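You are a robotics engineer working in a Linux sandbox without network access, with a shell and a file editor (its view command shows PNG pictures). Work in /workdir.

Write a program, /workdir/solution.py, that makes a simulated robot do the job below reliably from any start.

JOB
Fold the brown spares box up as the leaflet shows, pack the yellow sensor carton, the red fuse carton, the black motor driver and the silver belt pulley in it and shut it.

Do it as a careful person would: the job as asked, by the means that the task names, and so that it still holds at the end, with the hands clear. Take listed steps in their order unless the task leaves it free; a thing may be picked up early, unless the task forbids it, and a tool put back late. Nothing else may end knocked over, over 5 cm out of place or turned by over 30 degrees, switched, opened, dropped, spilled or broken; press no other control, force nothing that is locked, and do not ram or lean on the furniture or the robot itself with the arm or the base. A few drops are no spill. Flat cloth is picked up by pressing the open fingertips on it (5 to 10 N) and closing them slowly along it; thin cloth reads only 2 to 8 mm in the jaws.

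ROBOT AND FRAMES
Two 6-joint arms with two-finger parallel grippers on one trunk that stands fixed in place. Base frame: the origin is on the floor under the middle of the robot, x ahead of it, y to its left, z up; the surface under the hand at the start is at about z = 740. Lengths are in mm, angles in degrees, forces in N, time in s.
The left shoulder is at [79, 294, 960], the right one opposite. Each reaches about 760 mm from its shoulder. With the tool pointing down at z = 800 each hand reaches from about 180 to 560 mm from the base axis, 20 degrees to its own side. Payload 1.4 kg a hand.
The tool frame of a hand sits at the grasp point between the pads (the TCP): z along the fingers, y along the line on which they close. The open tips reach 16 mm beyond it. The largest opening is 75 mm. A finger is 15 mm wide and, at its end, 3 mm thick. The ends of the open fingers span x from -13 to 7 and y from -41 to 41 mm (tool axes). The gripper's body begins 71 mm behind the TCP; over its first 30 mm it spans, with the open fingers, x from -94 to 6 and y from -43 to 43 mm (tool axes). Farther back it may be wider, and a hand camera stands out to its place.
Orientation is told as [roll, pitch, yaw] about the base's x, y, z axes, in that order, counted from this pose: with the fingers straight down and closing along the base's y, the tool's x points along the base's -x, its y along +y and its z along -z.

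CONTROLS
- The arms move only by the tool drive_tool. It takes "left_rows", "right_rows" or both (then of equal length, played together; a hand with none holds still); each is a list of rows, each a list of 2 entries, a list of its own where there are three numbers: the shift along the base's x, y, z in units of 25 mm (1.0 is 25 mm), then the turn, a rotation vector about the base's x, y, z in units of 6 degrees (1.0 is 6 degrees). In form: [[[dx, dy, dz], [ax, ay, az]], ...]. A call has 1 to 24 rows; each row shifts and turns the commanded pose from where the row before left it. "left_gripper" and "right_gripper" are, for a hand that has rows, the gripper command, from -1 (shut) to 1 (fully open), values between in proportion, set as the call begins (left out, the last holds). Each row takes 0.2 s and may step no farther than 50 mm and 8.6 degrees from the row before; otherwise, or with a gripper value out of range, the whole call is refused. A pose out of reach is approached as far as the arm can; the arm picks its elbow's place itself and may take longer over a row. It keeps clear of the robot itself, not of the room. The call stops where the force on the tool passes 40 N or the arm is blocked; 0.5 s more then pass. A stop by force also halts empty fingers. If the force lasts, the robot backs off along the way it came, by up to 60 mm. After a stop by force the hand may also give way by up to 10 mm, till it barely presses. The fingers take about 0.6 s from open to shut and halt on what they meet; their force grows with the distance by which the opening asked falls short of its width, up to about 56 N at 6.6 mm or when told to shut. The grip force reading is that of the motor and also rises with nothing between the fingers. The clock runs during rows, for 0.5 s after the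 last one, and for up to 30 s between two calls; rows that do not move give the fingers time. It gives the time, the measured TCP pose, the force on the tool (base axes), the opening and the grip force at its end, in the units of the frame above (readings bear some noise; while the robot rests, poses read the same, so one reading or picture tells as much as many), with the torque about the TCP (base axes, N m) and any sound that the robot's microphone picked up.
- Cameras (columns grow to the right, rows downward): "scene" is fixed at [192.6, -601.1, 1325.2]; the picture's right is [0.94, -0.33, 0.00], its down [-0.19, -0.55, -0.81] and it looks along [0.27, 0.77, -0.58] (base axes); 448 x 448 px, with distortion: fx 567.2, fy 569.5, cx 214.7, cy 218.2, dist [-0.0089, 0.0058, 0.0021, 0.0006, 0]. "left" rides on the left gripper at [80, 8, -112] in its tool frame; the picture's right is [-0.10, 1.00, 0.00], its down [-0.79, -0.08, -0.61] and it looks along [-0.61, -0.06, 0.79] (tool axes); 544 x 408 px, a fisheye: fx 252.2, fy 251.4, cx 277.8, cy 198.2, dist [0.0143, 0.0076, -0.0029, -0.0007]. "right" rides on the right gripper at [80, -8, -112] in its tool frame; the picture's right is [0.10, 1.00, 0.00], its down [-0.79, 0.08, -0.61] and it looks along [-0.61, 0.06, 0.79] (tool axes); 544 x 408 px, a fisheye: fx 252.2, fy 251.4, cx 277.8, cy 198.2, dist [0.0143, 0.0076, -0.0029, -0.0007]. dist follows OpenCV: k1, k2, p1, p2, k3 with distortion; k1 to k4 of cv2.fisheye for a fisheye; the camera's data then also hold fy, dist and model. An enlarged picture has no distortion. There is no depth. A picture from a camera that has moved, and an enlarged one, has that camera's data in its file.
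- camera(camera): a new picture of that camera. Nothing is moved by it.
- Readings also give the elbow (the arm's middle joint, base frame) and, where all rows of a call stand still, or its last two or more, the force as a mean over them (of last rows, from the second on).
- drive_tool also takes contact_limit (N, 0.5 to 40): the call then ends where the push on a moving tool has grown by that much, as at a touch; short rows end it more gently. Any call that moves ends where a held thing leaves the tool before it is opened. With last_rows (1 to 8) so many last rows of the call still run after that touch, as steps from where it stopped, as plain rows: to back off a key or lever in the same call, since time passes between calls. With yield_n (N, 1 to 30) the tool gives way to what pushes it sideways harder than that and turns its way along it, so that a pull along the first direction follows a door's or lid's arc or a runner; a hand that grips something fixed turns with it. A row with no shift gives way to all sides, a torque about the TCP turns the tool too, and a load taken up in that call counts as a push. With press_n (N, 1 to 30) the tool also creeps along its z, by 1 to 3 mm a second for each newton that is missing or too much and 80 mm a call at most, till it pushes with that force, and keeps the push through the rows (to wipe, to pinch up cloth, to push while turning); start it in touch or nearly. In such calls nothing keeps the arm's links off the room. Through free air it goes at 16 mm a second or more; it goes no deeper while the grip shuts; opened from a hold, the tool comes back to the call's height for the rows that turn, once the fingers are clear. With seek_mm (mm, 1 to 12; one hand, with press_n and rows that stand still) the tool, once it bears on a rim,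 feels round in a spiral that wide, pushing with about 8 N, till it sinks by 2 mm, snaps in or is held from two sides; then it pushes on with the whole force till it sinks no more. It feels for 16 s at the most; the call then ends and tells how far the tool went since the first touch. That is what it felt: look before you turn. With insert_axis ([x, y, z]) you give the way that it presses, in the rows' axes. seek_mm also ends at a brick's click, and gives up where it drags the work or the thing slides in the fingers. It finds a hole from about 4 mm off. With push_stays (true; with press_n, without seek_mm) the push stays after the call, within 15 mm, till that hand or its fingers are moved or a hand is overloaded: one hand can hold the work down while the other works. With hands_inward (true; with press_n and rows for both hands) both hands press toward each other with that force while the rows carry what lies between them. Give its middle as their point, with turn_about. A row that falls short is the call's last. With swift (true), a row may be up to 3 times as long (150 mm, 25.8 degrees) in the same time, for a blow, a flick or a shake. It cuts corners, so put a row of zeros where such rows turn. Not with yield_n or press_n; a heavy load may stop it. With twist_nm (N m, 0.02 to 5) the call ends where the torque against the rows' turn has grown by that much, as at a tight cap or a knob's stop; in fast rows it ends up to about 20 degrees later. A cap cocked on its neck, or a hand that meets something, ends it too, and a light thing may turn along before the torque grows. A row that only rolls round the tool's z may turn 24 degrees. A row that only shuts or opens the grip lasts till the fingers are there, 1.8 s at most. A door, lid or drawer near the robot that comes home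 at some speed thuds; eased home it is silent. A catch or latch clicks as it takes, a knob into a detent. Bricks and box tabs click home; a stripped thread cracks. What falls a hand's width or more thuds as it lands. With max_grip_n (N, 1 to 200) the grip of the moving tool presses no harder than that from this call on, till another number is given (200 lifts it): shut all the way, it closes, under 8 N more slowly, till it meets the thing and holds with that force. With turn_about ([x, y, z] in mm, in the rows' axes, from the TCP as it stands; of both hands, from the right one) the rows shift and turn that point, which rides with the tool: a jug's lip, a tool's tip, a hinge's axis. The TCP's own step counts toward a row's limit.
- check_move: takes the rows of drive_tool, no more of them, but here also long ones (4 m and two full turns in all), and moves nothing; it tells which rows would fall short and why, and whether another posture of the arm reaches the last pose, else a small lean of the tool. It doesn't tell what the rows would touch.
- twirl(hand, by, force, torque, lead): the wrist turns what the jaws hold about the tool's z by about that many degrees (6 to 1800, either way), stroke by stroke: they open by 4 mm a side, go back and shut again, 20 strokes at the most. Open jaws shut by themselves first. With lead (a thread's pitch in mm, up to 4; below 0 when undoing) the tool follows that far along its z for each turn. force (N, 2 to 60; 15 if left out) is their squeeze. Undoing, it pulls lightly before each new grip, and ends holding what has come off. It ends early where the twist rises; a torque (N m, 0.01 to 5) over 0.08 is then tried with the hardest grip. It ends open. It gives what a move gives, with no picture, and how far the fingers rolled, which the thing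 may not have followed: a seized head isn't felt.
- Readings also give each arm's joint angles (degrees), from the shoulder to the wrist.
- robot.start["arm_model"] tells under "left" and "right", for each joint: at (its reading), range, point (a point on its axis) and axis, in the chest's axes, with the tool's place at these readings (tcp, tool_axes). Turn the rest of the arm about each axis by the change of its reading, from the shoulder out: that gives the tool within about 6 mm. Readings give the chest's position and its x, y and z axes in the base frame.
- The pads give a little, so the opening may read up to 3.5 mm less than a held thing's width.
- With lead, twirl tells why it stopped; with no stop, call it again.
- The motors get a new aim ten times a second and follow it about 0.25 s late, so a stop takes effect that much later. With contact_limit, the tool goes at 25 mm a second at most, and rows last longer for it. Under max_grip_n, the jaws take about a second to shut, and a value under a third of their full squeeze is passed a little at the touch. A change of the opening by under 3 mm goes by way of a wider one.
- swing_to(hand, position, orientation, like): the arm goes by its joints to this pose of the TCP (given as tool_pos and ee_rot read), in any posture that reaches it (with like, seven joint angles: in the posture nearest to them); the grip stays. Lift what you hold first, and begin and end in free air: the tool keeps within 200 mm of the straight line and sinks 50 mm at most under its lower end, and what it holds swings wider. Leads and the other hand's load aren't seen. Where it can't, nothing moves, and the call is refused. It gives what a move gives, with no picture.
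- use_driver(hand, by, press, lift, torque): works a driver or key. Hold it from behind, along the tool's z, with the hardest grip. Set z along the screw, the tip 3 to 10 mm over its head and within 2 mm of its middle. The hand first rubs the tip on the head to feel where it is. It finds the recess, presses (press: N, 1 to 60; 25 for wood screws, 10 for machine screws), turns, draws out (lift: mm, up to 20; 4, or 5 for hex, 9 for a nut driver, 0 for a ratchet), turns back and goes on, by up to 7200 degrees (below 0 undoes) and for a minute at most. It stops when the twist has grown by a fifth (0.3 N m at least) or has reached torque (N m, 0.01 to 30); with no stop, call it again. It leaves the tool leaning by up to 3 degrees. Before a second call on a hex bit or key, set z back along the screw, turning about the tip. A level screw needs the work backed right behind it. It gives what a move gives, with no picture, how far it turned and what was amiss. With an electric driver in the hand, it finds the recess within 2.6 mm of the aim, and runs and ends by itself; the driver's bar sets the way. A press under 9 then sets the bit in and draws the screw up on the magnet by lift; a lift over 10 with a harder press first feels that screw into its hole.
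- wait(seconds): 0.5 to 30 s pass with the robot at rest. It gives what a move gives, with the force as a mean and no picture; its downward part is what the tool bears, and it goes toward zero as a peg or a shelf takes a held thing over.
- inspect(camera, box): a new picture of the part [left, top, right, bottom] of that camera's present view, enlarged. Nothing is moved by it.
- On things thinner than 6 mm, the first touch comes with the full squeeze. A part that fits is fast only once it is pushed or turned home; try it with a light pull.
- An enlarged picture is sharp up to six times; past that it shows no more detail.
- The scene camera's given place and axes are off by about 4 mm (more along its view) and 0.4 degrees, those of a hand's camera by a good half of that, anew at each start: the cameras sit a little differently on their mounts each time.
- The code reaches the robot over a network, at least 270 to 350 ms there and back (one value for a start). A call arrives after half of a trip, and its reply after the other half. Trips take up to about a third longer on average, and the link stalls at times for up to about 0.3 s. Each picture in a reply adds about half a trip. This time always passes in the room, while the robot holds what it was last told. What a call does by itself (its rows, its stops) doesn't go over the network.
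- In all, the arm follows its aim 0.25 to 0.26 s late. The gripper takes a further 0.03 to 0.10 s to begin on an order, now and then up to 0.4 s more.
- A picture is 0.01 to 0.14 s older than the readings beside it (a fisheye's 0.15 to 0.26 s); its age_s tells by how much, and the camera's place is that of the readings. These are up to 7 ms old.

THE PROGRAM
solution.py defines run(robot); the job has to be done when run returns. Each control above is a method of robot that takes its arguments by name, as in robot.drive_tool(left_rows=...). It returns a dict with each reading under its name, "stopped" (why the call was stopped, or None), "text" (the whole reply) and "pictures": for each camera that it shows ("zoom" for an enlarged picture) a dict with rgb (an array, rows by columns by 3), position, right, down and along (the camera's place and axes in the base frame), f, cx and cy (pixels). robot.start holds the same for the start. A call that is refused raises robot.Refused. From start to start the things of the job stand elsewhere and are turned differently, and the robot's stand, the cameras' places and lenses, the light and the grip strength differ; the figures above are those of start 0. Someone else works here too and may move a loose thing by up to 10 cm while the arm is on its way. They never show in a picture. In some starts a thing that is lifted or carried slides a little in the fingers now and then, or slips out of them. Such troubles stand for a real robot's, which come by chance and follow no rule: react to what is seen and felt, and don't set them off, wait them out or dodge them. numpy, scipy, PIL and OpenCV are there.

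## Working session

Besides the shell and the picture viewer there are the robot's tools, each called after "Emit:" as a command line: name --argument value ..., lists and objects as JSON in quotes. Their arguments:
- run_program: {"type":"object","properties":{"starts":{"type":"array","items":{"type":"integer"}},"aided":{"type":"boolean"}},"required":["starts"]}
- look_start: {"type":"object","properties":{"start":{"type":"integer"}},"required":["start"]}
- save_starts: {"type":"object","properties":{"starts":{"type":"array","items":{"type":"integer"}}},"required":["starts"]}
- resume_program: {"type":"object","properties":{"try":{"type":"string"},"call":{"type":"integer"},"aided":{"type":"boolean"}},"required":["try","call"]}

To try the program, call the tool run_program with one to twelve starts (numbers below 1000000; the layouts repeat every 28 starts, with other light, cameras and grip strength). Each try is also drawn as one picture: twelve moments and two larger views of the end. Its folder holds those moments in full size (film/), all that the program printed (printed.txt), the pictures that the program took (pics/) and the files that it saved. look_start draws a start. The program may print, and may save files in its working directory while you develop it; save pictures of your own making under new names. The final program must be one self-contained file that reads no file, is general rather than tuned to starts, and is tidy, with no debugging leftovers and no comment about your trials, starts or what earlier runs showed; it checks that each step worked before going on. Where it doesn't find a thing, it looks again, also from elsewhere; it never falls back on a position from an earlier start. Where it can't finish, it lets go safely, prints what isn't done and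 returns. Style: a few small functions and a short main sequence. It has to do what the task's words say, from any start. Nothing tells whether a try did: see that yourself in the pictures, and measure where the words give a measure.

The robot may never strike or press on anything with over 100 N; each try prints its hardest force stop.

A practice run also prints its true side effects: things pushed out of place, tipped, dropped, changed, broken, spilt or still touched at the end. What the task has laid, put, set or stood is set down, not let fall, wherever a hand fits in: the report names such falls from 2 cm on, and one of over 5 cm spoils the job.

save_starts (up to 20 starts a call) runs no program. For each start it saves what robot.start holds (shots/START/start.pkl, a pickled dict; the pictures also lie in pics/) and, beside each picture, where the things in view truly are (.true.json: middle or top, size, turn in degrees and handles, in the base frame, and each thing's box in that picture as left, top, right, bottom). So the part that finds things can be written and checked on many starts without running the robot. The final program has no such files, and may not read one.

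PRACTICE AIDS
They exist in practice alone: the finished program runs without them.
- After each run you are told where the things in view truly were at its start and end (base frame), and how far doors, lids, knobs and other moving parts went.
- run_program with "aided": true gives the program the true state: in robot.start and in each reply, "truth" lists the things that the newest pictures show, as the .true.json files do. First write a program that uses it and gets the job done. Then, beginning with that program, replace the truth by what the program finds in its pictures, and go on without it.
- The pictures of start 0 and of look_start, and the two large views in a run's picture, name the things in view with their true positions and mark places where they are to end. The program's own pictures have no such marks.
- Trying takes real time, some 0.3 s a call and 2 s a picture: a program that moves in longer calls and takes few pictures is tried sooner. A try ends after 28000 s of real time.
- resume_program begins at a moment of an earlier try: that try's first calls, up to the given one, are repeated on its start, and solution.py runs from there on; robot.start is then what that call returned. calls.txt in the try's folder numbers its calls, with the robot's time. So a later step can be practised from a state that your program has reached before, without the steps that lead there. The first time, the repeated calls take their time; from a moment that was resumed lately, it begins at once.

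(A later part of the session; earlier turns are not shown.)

```bash
cd /workdir; cat src/a_geometry.py src/b_camera.py src/c_arm.py
```

```text
"""Folds the spares box as its leaflet shows, packs the four parts in it and shuts it.

Lengths are in mm, angles in degrees, forces in N.  The box frame has its origin on the mat under
the middle of the box's floor, u toward the far side wall, v toward the front wall and z up.
"""
from collections import namedtuple

import cv2
import numpy as np

RAD = np.pi / 180
TABLE = 740.0
CARD = 3.0
HANDS = ("left", "right")
U, V, UP = np.eye(3)
DOWNWARD = np.diag([-1.0, 1.0, -1.0])


class Trouble(Exception):
    """A step did not go as planned."""


def turn(vector):
    """Rotation matrix of a rotation vector."""
    return cv2.Rodrigues(np.asarray(vector, float) * RAD)[0]


def turn_of(matrix):
    """Rotation vector of a rotation matrix."""
    return cv2.Rodrigues(matrix)[0].ravel() / RAD


def unit(vector):
    return vector / (np.linalg.norm(vector, axis=-1, keepdims=True) + 1e-12)


def skew(vector):
    return np.cross(np.eye(3), vector)


def stance(azimuth, pitch=0.0, roll=0.0):
    """Tool axes with the camera toward azimuth, leaning that way by pitch and to its right by roll."""
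    return turn(UP * azimuth) @ turn(U * roll) @ turn(V * pitch) @ np.diag([1.0, -1.0, -1.0])


# ---------------------------------------------------------------------------- the blank

Panel = namedtuple("Panel", "parent hinge outward outline")


def blank_panels():
    """The panels of the flat blank, parents first; outlines run anticlockwise."""
    def symmetric(half):
        return half + [(-u, v) for u, v in half[::-1]]

    inner = [(80.8, 134.3), (77.2, 182), (64, 182), (61.5, 185), (30.5, 185), (28, 182)]
    panels = {
        "floor": Panel(None, 0, U, symmetric([(84, -76.6), (84, 76.7)])),
        "front wall": Panel("floor", 76.7, V, symmetric([(85, 76.7), (85, 127.5)])),
        "wall top": Panel("front wall", 127.5, V, symmetric([(81, 127.5), (81, 134.3)])),
        "inner wall": Panel("wall top", 134.3, V, symmetric(inner)),
        "back wall": Panel("floor", 76.6, -V, symmetric([(83.4, -127.4), (83.4, -76.6)])),
        "lid": Panel("back wall", 127.4, -V, symmetric([(79.5, -270), (79.5, -127.4)])),
        "flap": Panel("lid", 270, -V, symmetric([(62.2, -311.2), (74, -270)])),
    }
    for end, sign in (("far", 1), ("near", -1)):
        def mirrored(*points):
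            return [(sign * u, v) for u, v in points][::sign]

        side = end + " side"
        panels[side] = Panel("floor", 84, sign * U, mirrored((84, -73), (134.5, -73), (134.5, 73), (84, 73)))
        panels[end + " front ear"] = Panel(
            side, 73.2, V, mirrored((87, 73.2), (132.3, 73.2), (132.3, 112), (121.7, 132), (87, 132)))
        panels[end + " back ear"] = Panel(
            side, 73.2, -V, mirrored((87.3, -130.7), (122, -130.7), (132.3, -111), (132.3, -73.2), (87.3, -73.2)))
        panels[end + " wing"] = Panel("lid", 79, sign * U, mirrored(
            (79, -263), (121.9, -245), (121.7, -179.5), (113, -162.3), (104.6, -149.6), (95.6, -139.8),
            (87.9, -134.6), (79, -133)))
    return panels


PANELS = blank_panels()
NAMES = list(PANELS)


def lineage(name):
    return [] if name is None else [name] + lineage(PANELS[name].parent)


CARRIED_BY = np.array([[crease in lineage(name) for crease in NAMES] for name in NAMES])
HINGES = np.array([p.outward * p.hinge + UP * CARD / 2 for p in PANELS.values()])
HINGE_AXES = np.array([np.cross(p.outward, UP) for p in PANELS.values()])


def folded(angles):
    """Turn and shift that take each panel from the flat blank to its place at these crease angles."""
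    turns, shifts = [np.eye(3)], [np.zeros(3)]
    for k, name in enumerate(NAMES[1:], 1):
        parent = NAMES.index(PANELS[name].parent)
        turns.append(turns[parent] @ turn(HINGE_AXES[k] * angles[k]))
        shifts.append(shifts[parent] + (turns[parent] - turns[k]) @ HINGES[k])
    return np.array(turns), np.array(shifts)


def outline_points(step, corners):
    """Points along the panels' rims in the card's mid-plane, their outward normals and their panels."""
    points, normals, owners = [], [], []
    for k, panel in enumerate(PANELS.values()):
        ring = np.c_[panel.outline, np.full(len(panel.outline), CARD / 2)]
        for a, b in zip(ring, np.roll(ring, -1, 0)):
            length, along = np.linalg.norm(b - a), unit(b - a)
            if corners:
                places = np.arange(0, length, step)
            else:
                places = np.linspace(2.5, length - 2.5, int(length / step)) if length > 8 else []
            points += [a + along * s for s in places]
            normals += [np.cross(along, UP)] * len(places)
            owners += [k] * len(places)
    return np.array(points), np.array(normals), np.array(owners)


RIM = outline_points(4, corners=False)
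CONTOUR = outline_points(16, corners=True)


# ---------------------------------------------------------------------------- pictures

MAT_HUE = np.array([-0.28, -0.15])
CARD_HUE = np.array([0.185, -0.27])
MOUNTS = {"left": (np.array([79.51, 7.66, -111.65]), turn([-28.43, -31.36, 91.76])),
          "right": (np.array([79.13, -7.76, -111.92]), turn([-30.57, -27.71, 81.09]))}


def sample(image, pixels, mode=cv2.INTER_LINEAR):
    pixels = pixels.astype("f4")
    return cv2.remap(image, pixels[..., 0], pixels[..., 1], mode)


def peak(values, places, half_width):
    """Place and height of each row's highest peak, between samples."""
    rows, best = np.arange(len(values)), values.argmax(1)
    near = np.clip(best[:, None] + np.arange(-half_width, half_width + 1), 0, values.shape[1] - 1)
    weights = np.maximum(values[rows[:, None], near], 0) ** 2 + 1e-12
    return (places[near] * weights).sum(1) / weights.sum(1), values[rows, best]


def robust_step(slopes, gaps, scale, stiffness, pull, looseness=1.0):
    """Step that closes the gaps, outliers aside, against a spring; also the stiffness after it."""
    step = np.zeros(slopes.shape[1])
    for _ in range(5):
        weights = 1 / (scale ** 2 + (gaps - slopes @ step) ** 2) / looseness
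        total = stiffness + slopes.T @ (slopes * weights[:, None])
        step = np.linalg.solve(total, slopes.T @ (weights * gaps) + stiffness @ pull)
    return step, total


class View:
    """A hand camera's picture, with its colour cast taken out by the mat's green."""

    def __init__(self, picture, cast=None):
        self.lens = picture
        self.rgb = cv2.GaussianBlur(picture["rgb"].astype("f4"), (0, 0), 0.7) + 3
        hue = np.log(self.rgb[..., [0, 2]] / self.rgb[..., [1]])
        lit = self.rgb.max(-1) > 22
        if cast is None:
            green = lit & (np.linalg.norm(hue - MAT_HUE, axis=-1) < 0.17)
            cast = np.median(hue[green], axis=0) - MAT_HUE if green.sum() > 2000 else np.zeros(2)
        self.cast, self.hue = cast, (hue - cast).astype("f4")
        self.red = np.where(lit, self.hue[..., 0], 0).astype("f4")
        self.mat = lit & (np.linalg.norm(self.hue - MAT_HUE, axis=-1) < 0.15)
        self.card = lit & (np.linalg.norm(self.hue - CARD_HUE - [0.06, -0.08], axis=-1) < 0.22)
        self.tone = (self.card.astype("f4") - self.mat)[::2, ::2].copy()
        self.place = self.axes = None

    def pixels(self, points):
        """Where points show in the fisheye picture."""
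        local = (points - self.place) @ self.axes
        off_axis = np.hypot(local[..., 0], local[..., 1]) + 1e-9
        angle = np.minimum(np.arctan2(off_axis, local[..., 2]), 1.7)
        bent = angle * np.polyval([*self.lens["dist"][::-1], 1], angle ** 2) / off_axis
        return local[..., :2] * bent[..., None] * [self.lens["f"], self.lens["fy"]] + [self.lens["cx"], self.lens["cy"]]

    def across(self, points, normals, tangents):
        """Pixels of rim points, the rim's normals there and how far a shift of a point moves it along them."""
        pixels = self.pixels(points)
        slopes = np.stack([self.pixels(points + 0.1 * axis) - pixels for axis in np.eye(3)], -1) / 0.1
        outward = unit(np.einsum("nij,nj->ni", slopes, tangents)) @ [[0, 1], [-1, 0]]
        outward *= np.sign(np.einsum("ni,nij,nj->n", outward, slopes, normals))[:, None]
        return pixels, outward, np.einsum("ni,nij->nj", outward, slopes)

    def shape(self, points, owners):
        """Half-size mask of the outlines through these points."""
        mask = np.zeros(self.tone.shape, "u1")
        pixels = np.round(self.pixels(points) * 8).astype("i4")
        for outline in np.split(pixels, np.flatnonzero(np.diff(owners)) + 1):
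            cv2.fillPoly(mask, [outline], 1, shift=4)
        return mask

    def contrast(self, pixels, outward):
        """How clear an edge of card runs near each pixel, from 0 to 1."""
        line = pixels[:, None] + outward[:, None] * np.arange(-5, 6)[:, None]
        shade, card = np.log(sample(self.rgb, line) + 1), sample(self.card.astype("f4"), line)
        steps = np.linalg.norm(shade[:, 2:] - shade[:, :-2], axis=-1) * card[:, :-2] * (1 - np.abs(np.arange(-4, 5)) / 12)
        return np.clip(steps.max(1) / 0.15 - 0.3, 0, 1)

    def card_edges(self, pixels, outward, reach):
        """How far out from each pixel the card gives way to the mat, and whether it does."""
        steps = np.arange(-reach - 3, reach + 3.01, 0.5)
        red = sample(self.red, pixels[:, None] + outward[:, None] * steps[:, None])
        drop = (red[:, 5:-7] - red[:, 7:-5]) * ((red[:, :-12] > 0.07) & (red[:, :-12] < 0.6) & (red[:, 12:] < -0.14))
        gaps, height = peak(drop, steps[6:-6], 2)
        return gaps, height > 0.04


def camera_mount(hand, view):
    """The camera's true place and axes on the tool, from the outline of the open fingers."""
    depth = 13.5 - 6 * np.arange(10)
    outer = np.c_[np.full(10, 6.6), [40.27, 41.38, 42.43, 43.48, 44.58, 46.69, 49.17, 51.72, 54.18, 56.7], depth]
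    inner = np.r_[[[4.1, 37.7, 15.5], [0.1, 37.67, 15.5], [-3.9, 37.7, 15.5]],
                  np.c_[-7.4 - 4.5 * np.arange(7), [37.83, 37.65, 37.48, 37.61, 37.75, 37.96, 38.1], depth[:7]]]
    finger = (np.r_[outer, inner, [[6.0, 38.8, 15.5]]], np.array([V] * 10 + [-V] * 10 + [U]),
              np.r_[np.gradient(outer, axis=0), np.gradient(inner, axis=0), [V]])
    points, normals, tangents = (np.r_[part, part * [1, -1, 1]] for part in finger)
    place, axes = MOUNTS[hand]
    change = np.zeros(6)
    for reach in (12, 8, 5, 3, 2, 2):
        view.place, view.axes = place + change[:3], turn(change[3:]) @ axes
        pixels, outward, slopes = view.across(points, normals, tangents)
        steps = np.arange(-reach - 1, reach + 1.01, 0.25)
        rgb = sample(view.rgb, pixels[:, None] + outward[:, None] * steps[:, None], cv2.INTER_CUBIC)
        grey = (np.ptp(rgb[:, :-8], axis=-1) < 25) & (rgb[:, :-8].max(-1) < 110)
        brighter = rgb[:, 6:-2].max(-1) > rgb[:, 2:-6].max(-1)
        gaps, _ = peak(np.linalg.norm(rgb[:, 6:-2] - rgb[:, 2:-6], axis=-1) * brighter * (grey + 0.2), steps[4:-4], 4)
        slopes = -np.c_[slopes, np.cross(points - view.place, slopes) * RAD]
        change += robust_step(slopes, gaps, max(0.5, reach / 6), np.diag([0.25] * 3 + [16.0] * 3), -change)[0]
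    return change


# ---------------------------------------------------------------------------- the arms

JOINTS = [0, 1, 3, 4, 5, 6]
SERVO = np.array([80, 80, 80, 10, 10, 10]) * RAD      # N m per degree of lag
FRICTION = np.array([0.3, 1.05, 0.7, 0.7, 0.6, 0.55])  # lag of a slowly moving joint
FLEX = np.array([0.05, 0.05, 0.05, 0.7, 1.05, 0])     # degrees per N m that the readings miss
MOST_STRETCH = 130, 23                                 # of the command beyond the tool; more reads as blocked

# What makes a reading differ from the truth: joint offsets, the shoulder's pose, sag, link lengths,
# a remainder that changes from pose to pose, and the camera's mount.
FAULT_SPREAD = np.array([1, 1.5, 1.5, 3, 2, 3, 6, 6, 6, 1.2, 1.2, 0.3, 0.1, 0.1, 0.2, 0.2, 2, 2, 2,
                         1, 1, 0.8, 0.2, 0.2, 0.2, 0.3, 0.3, 0.3, 0.2, 0.2, 0.2])
FAULT_MEAN = np.r_[np.zeros(14), 0.7, 1.05, np.zeros(15)]
REMAINDER, OF_TOOL = np.arange(19, 25), 25

Way = namedtuple("Way", "point axes tip force pace", defaults=((0, 0, 15.5), (0, 0, 0), 30))
Way.__doc__ = "The tool's point tip goes to point (box frame) by pace mm a row, and pushes with force."


class Arm:
    """An arm's kinematics, and the commands that make its soft joints give a true pose and force."""

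    def __init__(self, hand, start):
        model, chest = start["arm_model"][hand], np.array([0, 0, 960.0])
        self.hand = hand
        self.zero, self.limits = np.array(model["at"])[JOINTS], np.array(model["range"])[JOINTS]
        self.pivots, self.axes = np.array(model["point"])[JOINTS] + chest, unit(np.array(model["axis"])[JOINTS])
        self.tool = np.array(model["tcp"]) + chest, turn(turn_of(np.array(model["tool_axes"]).T))
        self.mounts, self.cast, self.trim = [], None, np.zeros(6)
        self.command = self.goal = self.joints = self.lag = self.spring = None

    def forward(self, joints):
        """Tool place and axes, their rates per joint and the joints' pivots."""
        spin, shift, axes, pivots = np.eye(3), np.zeros(3), [], []
        for axis, pivot, angle in zip(self.axes, self.pivots, joints - self.zero):
            axes.append(spin @ axis)
            pivots.append(spin @ pivot + shift)
            spin = spin @ turn(axis * angle)
            shift = pivots[-1] - spin @ pivot
        place, axes, pivots = spin @ self.tool[0] + shift, np.array(axes), np.array(pivots)
        return place, spin @ self.tool[1], np.r_[np.cross(axes, place - pivots).T * RAD, axes.T], pivots

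    def inverse(self, place, axes, joints=None):
        """Joint angles for a pose as the arm reads it, or None."""
        if joints is None:
            reach = place - self.pivots[0]
            joints = np.array([np.arctan2(reach[1], reach[0]) / RAD * self.axes[0, 2], 40, 90, 50, 90, 0])
        for _ in range(40):
            now, now_axes, rates, _ = self.forward(joints)
            miss = np.r_[place - now, turn_of(axes @ now_axes.T)]
            if np.abs(miss).max() < 0.05:
                return joints
            step = np.linalg.solve(rates.T @ rates + 0.01 * np.eye(6), rates.T @ miss)
            joints = joints + step * min(1, 25 / np.abs(step).max())
        return None

    def slack(self, joints):
        """Distance of the joint that is nearest to an end of its range."""
        return -99 if joints is None else np.minimum(joints - self.limits[:, 0], self.limits[:, 1] - joints).min()

    def fault_effects(self, joints):
        """Shift and turn of the tool per unit of each fault."""
        place, axes, rates, pivots = self.forward(joints)
        masses = [pivots[2], pivots[3], place - axes @ [44, 0, 100]]
        loads = [sum(np.cross(m - pivots[k], -0.0118 * UP) @ rates[3:, k] for m in masses[min(k - 1, 2):])
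                 for k in range(1, 5)]
        links = np.c_[unit(pivots[2] - pivots[1]), unit(pivots[3] - pivots[2]), rates[3:, 1]]
        none, same = np.zeros((3, 3)), np.eye(3)
        return np.hstack([rates, np.block([[same, skew(pivots[0] - place) * RAD], [none, same]]),
                          rates[:, 1:5] * loads, np.r_[links, none], np.eye(6),
                          np.block([[axes, skew(axes @ MOUNTS[self.hand][0]) @ axes * RAD], [none, axes]])])

    def true_pose(self, joints, faults):
        place, axes = self.forward(joints)[:2]
        error = self.fault_effects(joints)[:, :OF_TOOL] @ faults[:OF_TOOL]
        return place + error[:3], turn(error[3:]) @ axes

    def bent(self, joints):
        """Joint readings less the bending that a push brings about."""
        return joints - (self.joints + self.spring - joints) * SERVO * FLEX * self.spring.any()

    def settings(self, place, axes, tip, force, faults):
        """Command that takes the tool on to a true pose, pushing with force at tip."""
        joints = self.joints
        for _ in range(2):
            error = self.fault_effects(joints)[:, :OF_TOOL] @ faults[:OF_TOOL]
            joints = self.inverse(place - error[:3], turn(-error[3:]) @ axes, joints)
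            if joints is None:
                raise Trouble(f"the {self.hand} hand cannot reach {place.round()}")
        rates = self.forward(joints)[2]
        torques = rates.T @ np.r_[force / RAD, np.cross(axes @ tip, force)] / 1000
        most = FRICTION * (1 - 0.3 * np.clip((np.abs(joints - self.joints) - 0.5) / 2, 0, 1))
        self.lag, self.joints = np.clip(self.lag + (joints - self.joints) * FRICTION * 4, -most, most), joints
        spring = torques * (1 / SERVO + FLEX)
        stretch = np.linalg.norm((rates @ spring).reshape(2, 3), axis=1) / MOST_STRETCH
        self.spring = spring / max(1, *stretch)
        wanted = joints + self.spring + self.lag + self.trim
        if self.slack(wanted) < 0.3:
            raise Trouble(f"the {self.hand} hand cannot reach {place.round()}")
        return self.forward(wanted)[:2]

    def rows_to(self, place, axes):
        """Rows of drive_tool from the present command to a new one."""
        shift, spin = place - self.command[0], turn_of(axes @ self.command[1].T)
        count = int(max(np.linalg.norm(shift) / 49, np.linalg.norm(spin) / 8.5)) + 1
        self.command = place, axes
        return [[(shift / count / 25).tolist(), (spin / count / 6).tolist()]] * count

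    def rows(self, ways, origin, frame, faults):
        """Rows of drive_tool that follow ways given in a frame."""
        rows = []
        for way in ways:
            place, axes, force = self.goal
            tip = np.array(way.tip, float)
            start, end, push = place + axes @ tip, origin + frame @ way.point, frame @ way.force
            spin = turn_of(frame @ way.axes @ axes.T)
            count = 1 + int(max(np.linalg.norm(end - start) / way.pace, np.linalg.norm(spin) / 7,
                                np.linalg.norm((push - force) / [2, 2, 5])))
            for part in np.arange(1, count + 1) / count:
                tilted = turn(spin * part) @ axes
                self.goal = start + (end - start) * part - tilted @ tip, tilted, force + (push - force) * part
                rows += self.rows_to(*self.settings(*self.goal[:2], tip, self.goal[2], faults))
        return rows
```

```bash
cd /workdir; cat src/d_cell.py src/e_fold.py dev/dbg.py
```

```text
# ---------------------------------------------------------------------------- robot and box together

FAULTS = {"left": np.arange(31), "right": np.arange(31, 62)}
POSE = np.arange(62, 65)
ANGLES = np.arange(65, 65 + len(NAMES))
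BASE_FRAME = np.array([0, 0, TABLE]), np.eye(3)

Fit = namedtuple("Fit", "state doubt agreeing strain")


def box_frame(state):
    x, y, yaw = state[POSE]
    return np.array([x, y, TABLE]), turn(UP * yaw)


def placed(state, points, owners):
    """Base-frame places of points of the flat blank, and the panels' turns and shifts."""
    origin, frame = box_frame(state)
    turns, shifts = folded(state[ANGLES])
    turns, shifts = frame @ turns, shifts @ frame.T + origin
    return np.einsum("nij,nj->ni", turns[owners], points) + shifts[owners], turns, shifts


def box_shape(view, state):
    return view.shape(placed(state, CONTOUR[0], CONTOUR[2])[0], CONTOUR[2])


def overlap(view, state):
    """Card-coloured less mat-coloured pixels within the box's outline."""
    return float((box_shape(view, state) * view.tone).sum())


def rim_contrast(view, state, name):
    """How well the picture shows the free rim of a panel, and of what it carries, where the state has it."""
    panel = PANELS[name]
    use = CARRIED_BY[RIM[2], NAMES.index(name)] & (RIM[0] @ panel.outward > panel.hinge + 5)
    points, turns, _ = placed(state, RIM[0][use], RIM[2][use])
    turns = turns[RIM[2][use]]
    normals = np.einsum("nij,nj->ni", turns, RIM[1][use])
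    return view.contrast(*view.across(points, normals, np.cross(turns[:, :, 2], normals))[:2]).mean()


def climb(score, start, steps):
    """Pattern search for the highest score."""
    best, top = start, score(start)
    for size in (1, 0.5, 0.25, 0.125):
        for _ in range(12):
            trials = [best + sign * size * step for step in steps for sign in (1, -1)]
            scores = [score(trial) for trial in trials]
            if max(scores) <= top:
                break
            best, top = trials[int(np.argmax(scores))], max(scores)
    return best, top


def rim_gaps(view, state, reach):
    """Misses of the box's visible rim, and their rates per camera shift and turn and per box state."""
    points, turns, shifts = placed(state, RIM[0], RIM[2])
    normals, faces = np.einsum("nij,nj->ni", turns[RIM[2]], RIM[1]), turns[RIM[2], :, 2]
    sight = view.place - points
    points = points - faces * (np.sign((sight * normals).sum(1) * (sight * faces).sum(1)) * CARD / 2)[:, None]
    pixels, outward, slopes = view.across(points, normals, np.cross(faces, normals))
    beyond = sample(box_shape(view, state), (pixels + 5 * outward)[:, None] / 2, cv2.INTER_NEAREST)[:, 0]
    gaps, found = view.card_edges(pixels, outward, reach)
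    use = found & (beyond == 0)
    points, slopes = points[use], slopes[use]
    hinges = np.einsum("kij,kj->ki", turns, HINGES) + shifts
    swings = np.cross(np.einsum("kij,kj->ki", turns, HINGE_AXES), points[:, None] - hinges)
    by_angle = np.einsum("nki,ni->nk", swings, slopes) * CARRIED_BY[RIM[2][use]] * RAD
    by_yaw = np.cross(points - box_frame(state)[0], slopes)[:, 2] * RAD
    return gaps[use], -np.c_[slopes, np.cross(points - view.place, slopes) * RAD], np.c_[slopes[:, :2], by_yaw, by_angle]


class Cell:
    """The robot, with one running estimate of its arms' faults, the box's pose and its crease angles."""

    def __init__(self, robot):
        self.robot, self.reply = robot, robot.start
        self.arms = {hand: Arm(hand, robot.start) for hand in HANDS}
        self.state = np.r_[FAULT_MEAN, FAULT_MEAN, 350, 50, 0, np.zeros(len(NAMES))]
        self.doubt = np.diag(np.r_[FAULT_SPREAD, FAULT_SPREAD, 200, 200, 90, np.full(len(NAMES), 0.01)] ** 2)
        for hand in HANDS:
            self.resume(hand)

    def joints(self, hand):
        return np.array(self.reply[hand + "_joint angles"])[JOINTS]

    def gap(self, hand):
        return self.reply[hand + "_finger_gap"]

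    def tip(self, hand, tip=(0, 0, 15.5)):
        """Where a point of the tool is in the box frame."""
        arm = self.arms[hand]
        place, axes = arm.true_pose(arm.bent(self.joints(hand)), self.state[FAULTS[hand]])
        origin, frame = box_frame(self.state)
        return (place + axes @ tip - origin) @ frame

    def resume(self, hand, command=None):
        """Goes on from where the arm is."""
        arm = self.arms[hand]
        arm.joints, arm.lag, arm.spring = self.joints(hand), np.zeros(6), np.zeros(6)
        arm.command = command or arm.forward(arm.joints)[:2]
        arm.goal = *arm.true_pose(arm.joints, self.state[FAULTS[hand]]), np.zeros(3)

    def move(self, ways, gaps=None, hold=1, frame=None):
        """Takes the hands along their ways together; gaps are finger openings."""
        frame, gaps = frame or box_frame(self.state), gaps or {}
        rows = {hand: self.arms[hand].rows(ways.get(hand, []), *frame, self.state[FAULTS[hand]])
                for hand in HANDS if hand in ways or hand in gaps}
        count = max(map(len, rows.values())) + hold
        still = [[[0, 0, 0], [0, 0, 0]]] * count
        for first in range(0, count, 24):
            call = {hand + "_rows": (own + still)[:count][first:first + 24] for hand, own in rows.items()}
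            call.update({hand + "_gripper": min(gap, 75) / 37.5 - 1 for hand, gap in gaps.items()})
            self.reply = self.robot.drive_tool(**call)
            if self.reply["stopped"] or "short" in self.reply["text"]:
                raise Trouble(self.reply["stopped"] or "a move fell short")

    def miss(self, hand, way):
        return way.point - self.tip(hand, way.tip)

    def insist(self, hand, way, direction, rounds=3):
        """Pushes on along a direction until the hand has got to a way's point."""
        aim = way.point
        for _ in range(rounds):
            short = self.miss(hand, way) @ direction
            if short < 2:
                break
            aim = aim + direction * min(short + 1, 12)
            self.move({hand: [way._replace(point=aim)]})

    def swing(self, hand, point, axes):
        """Takes a hand by its joints to a point over the table; its command is then known for sure."""
        place, tilt = BASE_FRAME[0] + point, axes @ DOWNWARD
        euler = np.array([np.arctan2(tilt[2, 1], tilt[2, 2]), -np.arcsin(tilt[2, 0]), np.arctan2(tilt[1, 0], tilt[0, 0])])
        self.reply = self.robot.swing_to(hand=hand, position=place.tolist(), orientation=(euler / RAD).tolist())
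        self.resume(hand, (place, axes))

    def angle(self, name):
        return self.state[ANGLES[NAMES.index(name)]]

    def expect(self, name, angle, spread=6.0):
        """Notes that a crease has been worked and should now stand near this angle."""
        index = ANGLES[NAMES.index(name)]
        self.forget([index], [angle], [spread])

    def forget(self, indices, values, spreads):
        self.state[indices] = values
        self.doubt[indices, :] = self.doubt[:, indices] = 0
        self.doubt[indices, indices] = np.square(spreads)

    def aim_camera(self, hand, view, state):
        """Sets the view's camera pose; returns its shift and turn per unit of each fault."""
        arm, joints = self.arms[hand], self.joints(hand)
        mount = np.median(arm.mounts, axis=0) if arm.mounts else np.zeros(6)
        place, axes = arm.forward(joints)[:2]
        effects = arm.fault_effects(joints)
        error = effects @ state[FAULTS[hand]]
        axes = turn(error[3:]) @ axes
        stalk = axes @ (MOUNTS[hand][0] + mount[:3])
        view.place, view.axes = place + error[:3] + stalk, axes @ turn(mount[3:]) @ MOUNTS[hand][1]
        return np.r_[effects[:3] - skew(stalk) @ effects[3:] * RAD, effects[3:]]

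    def view(self, hand):
        arm = self.arms[hand]
        view = View(self.robot.camera(camera=hand)["pictures"][hand], arm.cast)
        arm.cast = view.cast
        if not arm.goal[2].any():
            arm.trim += 0.25 * np.clip(arm.joints - self.joints(hand), -1, 1)
        if len(arm.mounts) < 5 and self.gap(hand) > 74.5:
            arm.mounts.append(camera_mount(hand, view))
        self.forget(FAULTS[hand][REMAINDER], 0, FAULT_SPREAD[REMAINDER])
        self.aim_camera(hand, view, self.state)
        return view

    def fit(self, hand, view, guess, leeway):
        """The estimate that fits the box's rim in a view, if the box may have moved by leeway."""
        doubt, state = self.doubt.copy(), guess.copy()
        doubt[POSE, POSE] += np.square([leeway, leeway, leeway / 3])
        stiffness = np.linalg.inv(doubt)
        for reach in (24, 16, 10, 6, 4, 3, 3):
            by_fault = self.aim_camera(hand, view, state)
            gaps, by_camera, by_box = rim_gaps(view, state, reach)
            slopes = np.zeros((len(gaps), len(state)))
            slopes[:, FAULTS[hand]], slopes[:, POSE[0]:] = by_camera @ by_fault, by_box
            step, total = robust_step(slopes, gaps, max(0.5, reach / 5), stiffness, self.state - state, looseness=6)
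            state += step
        change = state - self.state
        return Fit(state, np.linalg.inv(total), int((np.abs(gaps - slopes @ step) < 1).sum()), change @ stiffness @ change)

    def update(self, hand, view, guess, leeway):
        """Takes a view into the estimate and notes in it how many rim points agree."""
        fit = self.fit(hand, view, self.state, leeway)
        if fit.strain > 15 or np.abs(guess - fit.state)[POSE].max() > 8:
            others = self.fit(hand, view, guess, leeway), self.fit(hand, view, guess, 80)
            fit = max(zip((fit, *others), (0, 0, 12)), key=lambda f: f[0].agreeing / 3 - f[0].strain - f[1])[0]
        view.agreeing = fit.agreeing if fit.agreeing >= 30 and fit.strain < 60 else 0
        if view.agreeing:
            self.state, self.doubt = fit.state, fit.doubt
        self.aim_camera(hand, view, self.state)
        return view

    def look(self, hand, creases=(), leeway=1.0):
        """Finds the box anew in a hand's picture, with no trust in the named creases' angles."""
        view, axes = self.view(hand), np.eye(len(self.state))
        for name in creases:
            change = axes[ANGLES[NAMES.index(name)]]
            changes = np.arange(0, 121, 3) - self.angle(name)
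            states = self.state + change * changes[:, None]
            scores = [rim_contrast(view, state, name) + overlap(view, state) / 1000 for state in states]
            self.note(name, np.clip(np.array(scores[::2]) - max(scores) + .95,0,1))
            self.expect(name, self.angle(name) + changes[np.argmax(scores)], 4)
        guess, _ = climb(lambda s: overlap(view, s) - 4 * np.linalg.norm((s - self.state)[POSE] * [1, 1, 3]),
                         self.state, axes[POSE] * [[24], [24], [8]])
        return self.update(hand, view, guess, leeway)

    def find_blank(self, hand):
        """Searches a hand's picture for the flat blank, wherever it lies."""
        view, axes = self.view(hand), np.eye(len(self.state))
        seeds = []
        for yaw in range(-180, 180, 30):
            for y in (-150, 50, 250):
                seed = self.state.copy()
                seed[POSE] = 340, y, yaw
                seeds.append(climb(lambda s: overlap(view, s), seed, axes[POSE] * [[60], [60], [20]]))
        guess = max(seeds, key=lambda seed: seed[1])[0]
        self.forget(POSE, guess[POSE], [40, 40, 15])
        return self.update(hand, view, guess, 0)


# ---------------------------------------------------------------------------- folding

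OWN_SIDE = {"left": 1, "right": -1}
OTHER = {"left": "right", "right": "left"}
CORNER = np.array([6.6, 0, 15.5])   # of the fingertips, on the camera's side
HOLD = 22


def abreast(hand, pitch, lean=0.0):
    """Jaws along u and the camera on the hand's own side, leaning to that side by pitch and toward u by lean."""
    return stance(90 * OWN_SIDE[hand], pitch, lean * OWN_SIDE[hand])


def stand_by(cell, hands=HANDS, gap=75):
    cell.move({hand: [Way((0, 20 + 130 * OWN_SIDE[hand] - 50 * (hand == "right"), 120), abreast(hand, 10))] for hand in hands},
              {hand: gap for hand in hands})


def press_ways(u, v, axes, force, height=75):
    """Ways that bring shut fingers down on the card and hold it on the mat with a force."""
    spot = (u, v, CARD)
    return [Way((u, v, height), axes, CORNER), Way((u, v, 16), axes, CORNER), Way(spot, axes, CORNER, pace=5),
            Way(spot, axes, CORNER, force * UP / 2), Way(spot, axes, CORNER, force)]


def slide_blank(cell, target):
    """Drags the flat blank by its two ends, under the fingertips, to a pose (x, y, yaw)."""
    start = cell.state[POSE].copy()
    spots = {"left": [(0, 160), (60, 160), (110, 100)], "right": [(0, -290), (50, -285), (100, -220)]}
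    down, along, up = {}, {}, {}
    for hand in HANDS:
        paths = [[turn(UP * yaw) @ [*spot, CARD] + [x, y, 0] for x, y, yaw in np.linspace(start, target, 7)] for spot in spots[hand]]
        path, axes = max(paths, key=lambda p: min(p[0][0], 240)), abreast(hand, 10)
        down[hand] = press_ways(*path[0][:2], axes, -7 * UP)
        along[hand] = [Way(b, axes, CORNER, 3.6 * (b - a) / (np.linalg.norm(b - a) + 0.5) - 7 * UP, 20) for a, b in zip(path, path[1:])]
        up[hand] = [Way(path[-1], axes, CORNER, -7 * UP), Way(path[-1], axes, CORNER), Way(path[-1] + 40 * UP, axes, CORNER)]
    for ways in down, along, up:
        cell.move(ways, dict.fromkeys(HANDS, 0), frame=BASE_FRAME)
    cell.forget(POSE, target, [15, 15, 5])


def place_blank(cell, target):
    """Slides the blank until it lies where both hands can work round it."""
    for _ in range(4):
        miss = target - cell.state[POSE]
        if (np.abs(miss) < [9, 15, 4]).all():
            return
        stand_by(cell)
        slide_blank(cell, target)
        stand_by(cell)
        cell.look("left", leeway=10)
        cell.look("right")


class Leaf:
    """A panel whose parent lies flat, and the shut fingers that fold it up by its rim."""

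    def __init__(self, name, hand, length, lift, pitch):
        self.name, self.hand, self.length, self.lift, self.pitch = name, hand, length, lift, pitch
        self.outward = PANELS[name].outward
        self.tip = CORNER - 2.3 * V * np.sign(self.axes(0)[:, 1] @ self.outward)

    def axes(self, lean):
        """Jaws across the crease, leaning toward it."""
        if self.outward[0]:
            return abreast(self.hand, self.pitch, -self.outward[0] * lean)
        return stance(180, self.pitch, -self.outward[1] * lean)

    def rim(self, along, angle):
        """The lower edge of the rim at a crease angle, and the panel's direction and normal."""
        crease = np.cross(self.outward, UP)
        radial, normal = turn(crease * angle) @ self.outward, turn(crease * angle) @ UP
        hinge = self.outward * PANELS[self.name].hinge + np.abs(crease) * along + UP * CARD / 2
        return hinge + radial * self.length - normal * CARD / 2, radial, normal

    def way(self, point, lean, force=(0, 0, 0), pace=30):
        return Way(point, self.axes(lean), self.tip, force, pace)

    def above(self, along):
        return self.way(self.rim(along, 0)[0] + 11 * self.outward + 70 * UP, 6)

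    def catch(self, along, push):
        """Ways that slide the fingertips over the mat against the rim."""
        rim, out = self.rim(along, 0)[0], self.outward
        return [self.way(rim + 11 * out + 16 * UP, 6), self.way(rim + 10 * out, 6, pace=5), self.way(rim + 10 * out, 6, -3 * UP),
                self.way(rim + 3 * out, 3, -3 * out - 3 * UP), self.way(rim, 2, -push * out - 3 * UP), self.way(rim, 2, -push * out)]

    def pry(self, along):
        """Ways that push the flat rim toward its crease and carry it up by friction, to leave it raised a little."""
        ways = self.catch(along, 3.3 * self.lift)
        for angle in np.arange(6, 45, 6):
            rim, radial, normal = self.rim(along, angle)
            force = self.lift * (min(angle / 13, 1) * normal - np.interp(angle, [30, 44], [3.3, 2.8]) * radial)
            ways.append(self.way(rim + 2 * UP, np.clip(angle - 22, 2, 14), force))
        return ways

    def sweep(self, along, angles, depth, grip):
        """Ways that fold the raised panel through some angles, with its rim that far up the finger's face."""
        ways = []
        for angle in angles:
            rim, radial, normal = self.rim(along, angle)
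            lever = np.interp(angle, [95, 110], [1, self.length / (self.length - depth)])
            force = normal * lever - grip * np.interp(angle, [35, 55, 90], [3, 1.5, 0]) * radial
            ways.append(self.way(rim - depth * self.rim(along, max(angle, 105))[1], np.interp(angle, [30, 90], [0, 4]), self.lift * force))
        return ways

    def aside(self, along, height):
        return self.way(self.rim(along, 0)[0] + 10 * self.outward + height * UP, 6, pace=20)

    def lift_off(self, cell, pry_at, sweep_at):
        """Works the flat panel about half way up; tells whether the fingers kept their hold."""
        cell.move({self.hand: self.pry(pry_at)})
        ways = self.catch(sweep_at, 2.8 * self.lift) + self.sweep(sweep_at, range(20, 81, 10), 9, 1)
        cell.move({self.hand: [self.aside(pry_at, 35)] + ways})
        held = cell.miss(self.hand, ways[-1]) @ self.outward < 4 * self.lift
        cell.move({self.hand: [self.aside(sweep_at, 40)]})
        return held

    def fold_over(self, cell, along, last):
        """Folds the half-raised panel on to the last angle, from which it springs back."""
        ways = self.sweep(along, np.linspace(40, last, 10), min(0.36 * self.length, 20), 0.4)
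        cell.move({self.hand: [self.aside(along, ways[0].point[2]), ways[0]._replace(force=(0, 0, 0), pace=12), *ways[1:]]})
        cell.insist(self.hand, ways[-1], self.rim(along, last)[2])
        cell.move({self.hand: [self.way(ways[4].point + 15 * self.outward, 6, pace=20)]})

    def fold_up(self, cell, pry_at, sweep_at, last, enough):
        """Folds the panel until it is seen to stand at enough degrees."""
        for _ in range(4):
            if cell.angle(self.name) > 50 or self.lift_off(cell, pry_at, sweep_at):
                self.fold_over(cell, sweep_at, last)
            cell.move({self.hand: [self.way(self.rim(sweep_at, 60)[0] + 50 * UP, 4)]})
            cell.look(self.hand, [self.name], 4)
            if cell.angle(self.name) >= enough:
                return
        raise Trouble(f"the {self.name} does not stay up")


def holding(hand, lean):
    """Jaws along v and the camera toward the robot, leaning to the hand's own side."""
    return stance(180 + 20 * OWN_SIDE[hand], 0, lean * OWN_SIDE[hand])


def raise_side(cell, sign):
    leaf = Leaf("far side" if sign > 0 else "near side", "left", 50.5, 3.0, 27)
    hold = press_ways(-46 * sign, -24, holding("right", 25), 6 * sign * U - HOLD * UP)
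    cell.move({"left": [leaf.above(26)], "right": hold[:1]}, dict.fromkeys(HANDS, 0))
    cell.look("right")
    cell.move({"right": hold[1:]})
    cell.look("left", leeway=5)
    leaf.fold_up(cell, 26, 40, 142, 66)
    cell.move({"right": hold[2::-1]})


def on_panel(cell, name, point, angles):
    """Box-frame place of a point of a panel, and the panel's turn, were some creases at other angles."""
    turns, shifts = folded([angles.get(crease, cell.angle(crease)) for crease in NAMES])
    k = NAMES.index(name)
    return turns[k] @ point + shifts[k], turns[k]


def turn_ear_in(cell, name, hand):
    """Leads an ear round with one finger, then pinches it against its side wall so that it stays in."""
    sign, end = np.sign(PANELS[name].outline[0])
    side, axes, wide = PANELS[name].parent, abreast(hand, 32), 64
    inner = np.array([-2, -sign * axes[0, 1] * (wide / 2 + 1), 15.5])
    ways = []
    for angle in range(0, 121, 15):
        point, spin = on_panel(cell, name, (sign * 110, end * 114, -2), {name: angle, side: np.interp(angle, [75, 120], [92, 80])})
        ways.append(Way(point, axes, inner, spin @ UP * np.interp(angle, [0, 15], [0.6, 1.2]), 15))
    outside = Way(np.array([sign * 121, end * 114, 27]), axes, inner, pace=15)
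    cell.move({hand: [outside._replace(point=outside.point + 50 * UP, pace=30), outside, *ways]}, {hand: wide})
    pinch = Way((sign * 82, end * 40, 24), axes, (-2, 0, 15.5), pace=8)
    cell.move({hand: [pinch]}, {hand: 15}, hold=4)
    back = [way._replace(force=(0, 0, 0)) for way in ways[:3:-1]]
    cell.move({hand: [*back, back[-1]._replace(point=back[-1].point + 70 * UP, pace=25)]}, {hand: wide})


def turn_ears_in(cell, end):
    worker = "left" if end == "front" else "right"
    holder = OTHER[worker]
    hold = press_ways(-10, 25 * OWN_SIDE[holder], holding(holder, 22), -12 * UP)
    cell.move({worker: [Way((0, 110 * OWN_SIDE[worker], 100), abreast(worker, 25))], holder: hold[:1]}, {holder: 0})
    cell.look(holder)
    cell.move({holder: hold[1:]})
    cell.look(worker, leeway=5)
    for side in "far", "near":
        name = f"{side} {end} ear"
        turn_ear_in(cell, name, worker)
        cell.expect(PANELS[name].parent, cell.angle(PANELS[name].parent), 5)
        cell.look(worker, [name])
    cell.move({holder: hold[2::-1]})
import pickle, time, re, numpy as np, cv2
from core import *
import core
np.set_printoptions(precision=1,suppress=True,linewidth=200)
def log(*a):
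    with open('log.txt','a') as f: print(*a,file=f)
def I(v): return '('+','.join('%d'%round(x) for x in v)+')'
def overlay(view,state,path=None,scale=1.5):
    im=cv2.resize(view.lens['rgb'][...,::-1],None,fx=scale,fy=scale)
    for y in view.pixels(placed(state,RIM[0],RIM[2])[0]): cv2.circle(im,tuple(int(c) for c in (y+.5)*scale),0,(255,255,0),-1)
    if path: cv2.imwrite(path,im)
    return im
def short(n): return ''.join(w[0] for w in n.replace('right','near').replace('left','far').replace('lid wing','g').replace('wing','g').replace('lid flap','flap').split()).upper()
class Dev(Cell):
    trace=False; n=0
    def truth(s,r):
        t=r.get('truth') or []; last=s.__dict__.setdefault('last',{}); out=[]
        for x in t:
            if 'now' in x and 'spares' in x['name']:
                k=short(x['name'][17:])
                if abs(x['now']-last.get(k,0))>1.9: last[k]=x['now']; out.append('%s=%.0f'%(k,x['now']))
            elif x['name']=='brown spares box':
                p=np.array([*x['centre'],(x['yaw']%360)-180,x['tilt']])
                if np.abs(p-last.get('pose',0)).max()>1.9: last['pose']=p; out.append(I(p))
        return ' '.join(out)
    def move(s,ways,gaps=None,hold=1,frame=None):
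        if s.trace and len(ways)==1:
            (h,ws),=ways.items()
            if len(ws)>s.trace:
                for i in range(0,len(ws),s.trace): s.move({h:ws[i:i+s.trace]},gaps,0,frame)
                return
        try: Cell.move(s,ways,gaps,hold,frame)
        except Trouble as e:
            log('TROUBLE',e,[l[:200] for l in s.reply['text'].split('\n') if 'short' in l]); raise
        o,F=frame or box_frame(s.state); o2,F2=box_frame(s.state)
        snd=[l for l in s.reply['text'].split('\n') if re.search('sound|heard|click|thud',l)]
        log('t%.0f'%s.reply['t'],*['%s%se%s%s'%(h[0],I(w[-1].point),I((o2+F2@s.tip(h,w[-1].tip)-o)@F-w[-1].point),' g%.0f'%s.gap(h) if 1<s.gap(h)<74 else '') for h,w in ways.items() if len(w)],s.truth(s.reply),*snd)
    def update(s,hand,view,guess,leeway):
        b=s.state.copy(); Cell.update(s,hand,view,guess,leeway); s.n+=1
        overlay(view,s.state,'pics/fit%03d.jpg'%s.n)
        log(' L%d'%s.n,hand[0],view.agreeing,I(s.state[POSE]),*['%s=%.0f'%(short(n),a) for n,a,o in zip(NAMES,s.state[ANGLES],s.__dict__.setdefault('seen',np.zeros(len(NAMES)))) if abs(a-o)>1.9]); s.seen=s.state[ANGLES].copy()
        return view
    def zoom(s,pt=(0,0,20),half=170):
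        o,F=box_frame(s.state); pic=s.scene; d=o+F@pt-pic['position']; z=d@pic['along']
        x=d@pic['right']/z*pic['f']+pic['cx']; y=d@pic['down']/z*pic['f']+pic['cy']; k=half/z*pic['f']
        r=s.robot.inspect(camera='scene',box=[int(max(0,x-k)),int(max(0,y-k)),int(min(448,x+k)),int(min(448,y+k))]); log('  zoom',s.truth(r))
    def note(s,n,v): pass
    def snap(s,h): log('  snap',s.truth(s.robot.camera(camera=h)))
    def keep(s,name):
        s.ncalls=s.robot.n
        pickle.dump({k:v for k,v in s.__dict__.items() if k not in('robot','reply')},open(name+'.pkl','wb')); log('KEEP',name,'call',s.robot.n)
class Count:
    def __init__(s,r): s.r=r; s.n=0; s.start=r.start; s.Refused=r.Refused
    def __getattr__(s,k):
        def f(**kw):
            out=getattr(s.r,k)(**kw); s.n+=1; return out
        return f
def cell_for(robot,path=None,n0=0):
    robot=Count(robot)
    import os; os.makedirs('pics',exist_ok=True)
    if path is None:
        c=Dev(robot); c.scene={k:v for k,v in robot.start['pictures']['scene'].items() if k!='rgb'}; return c
    import glob; r,n=path.split('/')
    c=Dev.__new__(Dev); c.__dict__.update(pickle.load(open(glob.glob(f'/workdir/runs/{r}_*/{n}.pkl')[0],'rb'))); c.robot=robot; c.reply=robot.start; c.n=0; c.trace=False; robot.n=getattr(c,'ncalls',n0)
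    return c
```

```bash
cd /workdir; ls runs | tail -8; ls runs/041_start10 runs/041_start10/film; ls pics tmp/*.png | head -30; cat dev/coll.py; cat tmp/t4.py; cat lg mont.py build.sh
```

```text
034_start10
035_start10
036_start10
037_start10
038_start10
039_start10
040_start10
041_start10
runs/041_start10:
calls.txt
film
film.png
log.txt
pics
printed.txt
solution.py

runs/041_start10/film:
00_49s.png
01_54s.png
02_70s.png
03_77s.png
04_83s.png
05_90s.png
06_102s.png
07_113s.png
08_120s.png
09_126s.png
10_146s.png
11_150s.png
tmp/a.png
tmp/f04.png
tmp/f06.png
tmp/f08.png
tmp/f09.png
tmp/f10.png
tmp/f11.png
tmp/f12.png
tmp/f13.png
tmp/f14.png
tmp/f15.png
tmp/f16.png
tmp/f17.png
tmp/f18.png
tmp/f19.png
tmp/f20.png
tmp/f21.png
tmp/f22.png
tmp/f23.png
tmp/f24.png
tmp/f25.png
tmp/f26.png
tmp/f27.png
tmp/f28.png
tmp/f29.png
tmp/f30.png
tmp/f31.png
tmp/f32.png
tmp/f33.png
tmp/f34.png
import pickle,numpy as np
from core import *
_st=pickle.load(open('/workdir/shots/9/start.pkl','rb')); ARMS={h:Arm(h,_st) for h in HANDS}
def links(h,p,R):
    a=ARMS[h]; q=a.inverse(p,R)
    if q is None: return None
    p,R,Jm,pt=a.forward(q); ax=Jm[3:].T
    def fr(o,x,y): x=unit(x-y*(x@y)); return o,np.stack([x,y,np.cross(x,y)],1)
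    c=p+R@[-44,0,-166.6]; z=R[:,2]; out=unit(np.cross(ax[3],-z)); 
    return [(p,R*[1,1 if h=='left' else -1,1]),fr(c,np.cross(ax[3],unit(pt[3]-c-ax[3]*((pt[3]-c)@ax[3]))),ax[3]),fr(pt[3],pt[3]-pt[2],ax[3]),fr(pt[2],pt[2]-pt[1],ax[3])]
def centres(F,L,S): return np.array([F[l][0]+F[l][1]@s[:3] for l,s in zip(L,S)])
try: L_,S_=pickle.load(open('/workdir/dev/spheres.pkl','rb'))
except Exception: pass
def clearance(a,b):
    A,B=centres(links('left',*a),L_,S_),centres(links('right',*b),L_,S_)
    d=np.linalg.norm(A[:,None]-B,axis=-1)-S_[:,3][:,None]-S_[:,3]; k=np.unravel_index(d.argmin(),d.shape)
    return d.min(),k
G=np.array([(6,43,-71,0),(6,-43,-71,0),(-94,43,-71,0),(-94,-43,-71,0),(6,43,-101,0),(6,-43,-101,0),(-94,43,-101,0),(-94,-43,-101,0),(-44,0,-130,30),(-44,0,-160,30),(85,8,-120,18),(0,0,10,7),(-20,0,-30,15)],float)
def plate(a):
    A=a[0]+G[:,:3]@a[1].T
    return (np.hypot(np.maximum(A[:,0]-155,0),np.maximum(A[:,2]-880,0))+np.minimum(A[:,0]-155,0)*(A[:,2]<880)-G[:,3]).min()
class Dry(Cell):
    """runs the actions without a robot and notes the least clearances"""
    def __init__(s,pose):
        class R: start=_st
        Cell.__init__(s,R); s.state[POSE]=pose; s.notes=[]; s.gaps=dict.fromkeys(HANDS,75)
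        for h,y in (('left',200),('right',-140)):
            a=s.arms[h]; a.command=np.array([330,y,880.]),abreast(h,10); a.joints=a.inverse(*a.command); a.goal=*a.command,np.zeros(3)
    def look(s,h,creases=(),leeway=0):
        for n in creases: s.expect(n,72)
        class V: agreeing=100
        return V
    def gap(s,h): return s.gaps[h]
    def note(s,*a): pass
    def miss(s,h,w): return np.zeros(3)
    def move(s,ways,gaps=None,hold=1,frame=None):
        frame=frame or box_frame(s.state); P={}; sl=99
        for h in HANDS:
            a=s.arms[h]; p,R=a.command; P[h]=[(p,R)]
            for d,w in a.rows(ways.get(h,[]),*frame,s.state[FAULTS[h]]):
                p=p+np.array(d)*25; R=turn(np.array(w)*6)@R; P[h].append((p,R))
            if len(P[h])>1: sl=min([sl]+[a.slack(a.inverse(*x)) for x in P[h][1::3]])
        n=max(map(len,P.values())); c=[]
        for i in list(range(1,n,2))+[n-1]:
            x=[P[h][min(i,len(P[h])-1)] for h in HANDS]; k=clearance(*x); c.append((k[0],min(map(plate,x)),*k[1]))
        g=[s.arms[h].goal[:2] for h in HANDS]; c=np.array(c)
        k=clearance(*g); k=(k[0],*k[1]) if k[0]<c[:,0].min() else c[c[:,0].argmin(),[0,2,3]]; s.notes.append((k[0],c[:,1].min(),sl,n,k[1],k[2]))
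POSES=[(350,70,0),(325,70,0),(395,50,0),(340,50,-10),(340,90,10),(330,130,30)]
def dry(name,f,poses=POSES[:1]+POSES[2:]):
    out=[]
    for p in poses:
        c=Dry(p)
        try: f(c); N=np.array(c.notes); out.append('%3.0f@%d(%d,%d) %3.0f@%d %2.0f'%(N[:,0].min(),N[:,0].argmin(),*N[N[:,0].argmin(),4:],N[:,1].min(),N[:,1].argmin(),N[:,2].min()))
        except Trouble as e: out.append('REACH@%d %s'%(len(c.notes),str(e).split()[1]))
    print('%-22s'%name,' | '.join(out))
import sys; sys.path.insert(0,'dev')
from coll import *
P=[(372,70,0),(360,85,7),(385,55,-6)]
for s in (1,-1): dry('side%d'%s,lambda c:raise_side(c,s),P)
def ears(e):
    def f(c):
        c.expect('far side',75); c.expect('near side',75); turn_ears_in(c,e)
    return f
for e in ('front','back'): dry(e,ears(e),P)
#!/bin/bash
d=$(ls -d /workdir/runs/* | tail -1); echo $d; sed 's/  */ /g; s/ *$//' $d/log.txt | tail -n ${1:-1000} | tr '\n' '|'; echo; ls $d/pics 2>/dev/null | grep zoom.png | sed 's/.png//' | tr '\n' ' '
#!/usr/bin/env python3
"""mont.py cols scale files... -> tmp/a.png"""
import sys, os
from PIL import Image, ImageDraw
cols=int(sys.argv[1]); sc=float(sys.argv[2]); fs=sys.argv[3:]
ims=[Image.open(f).convert('RGB') for f in fs]
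w=int(max(i.size[0] for i in ims)*sc); h=int(max(i.size[1] for i in ims)*sc)
rows=(len(ims)+cols-1)//cols
M=Image.new('RGB',(w*cols,h*rows))
for k,(f,im) in enumerate(zip(fs,ims)):
    im=im.resize((int(im.size[0]*sc),int(im.size[1]*sc)),Image.LANCZOS)
    ImageDraw.Draw(im).text((3,2),os.path.basename(f)[:-4],fill=(255,255,0))
    M.paste(im,((k%cols)*w,(k//cols)*h))
M.save('/workdir/tmp/a.png')
#!/bin/bash
cat /workdir/src/[a-z]_*.py > /workdir/dev/core.py
```

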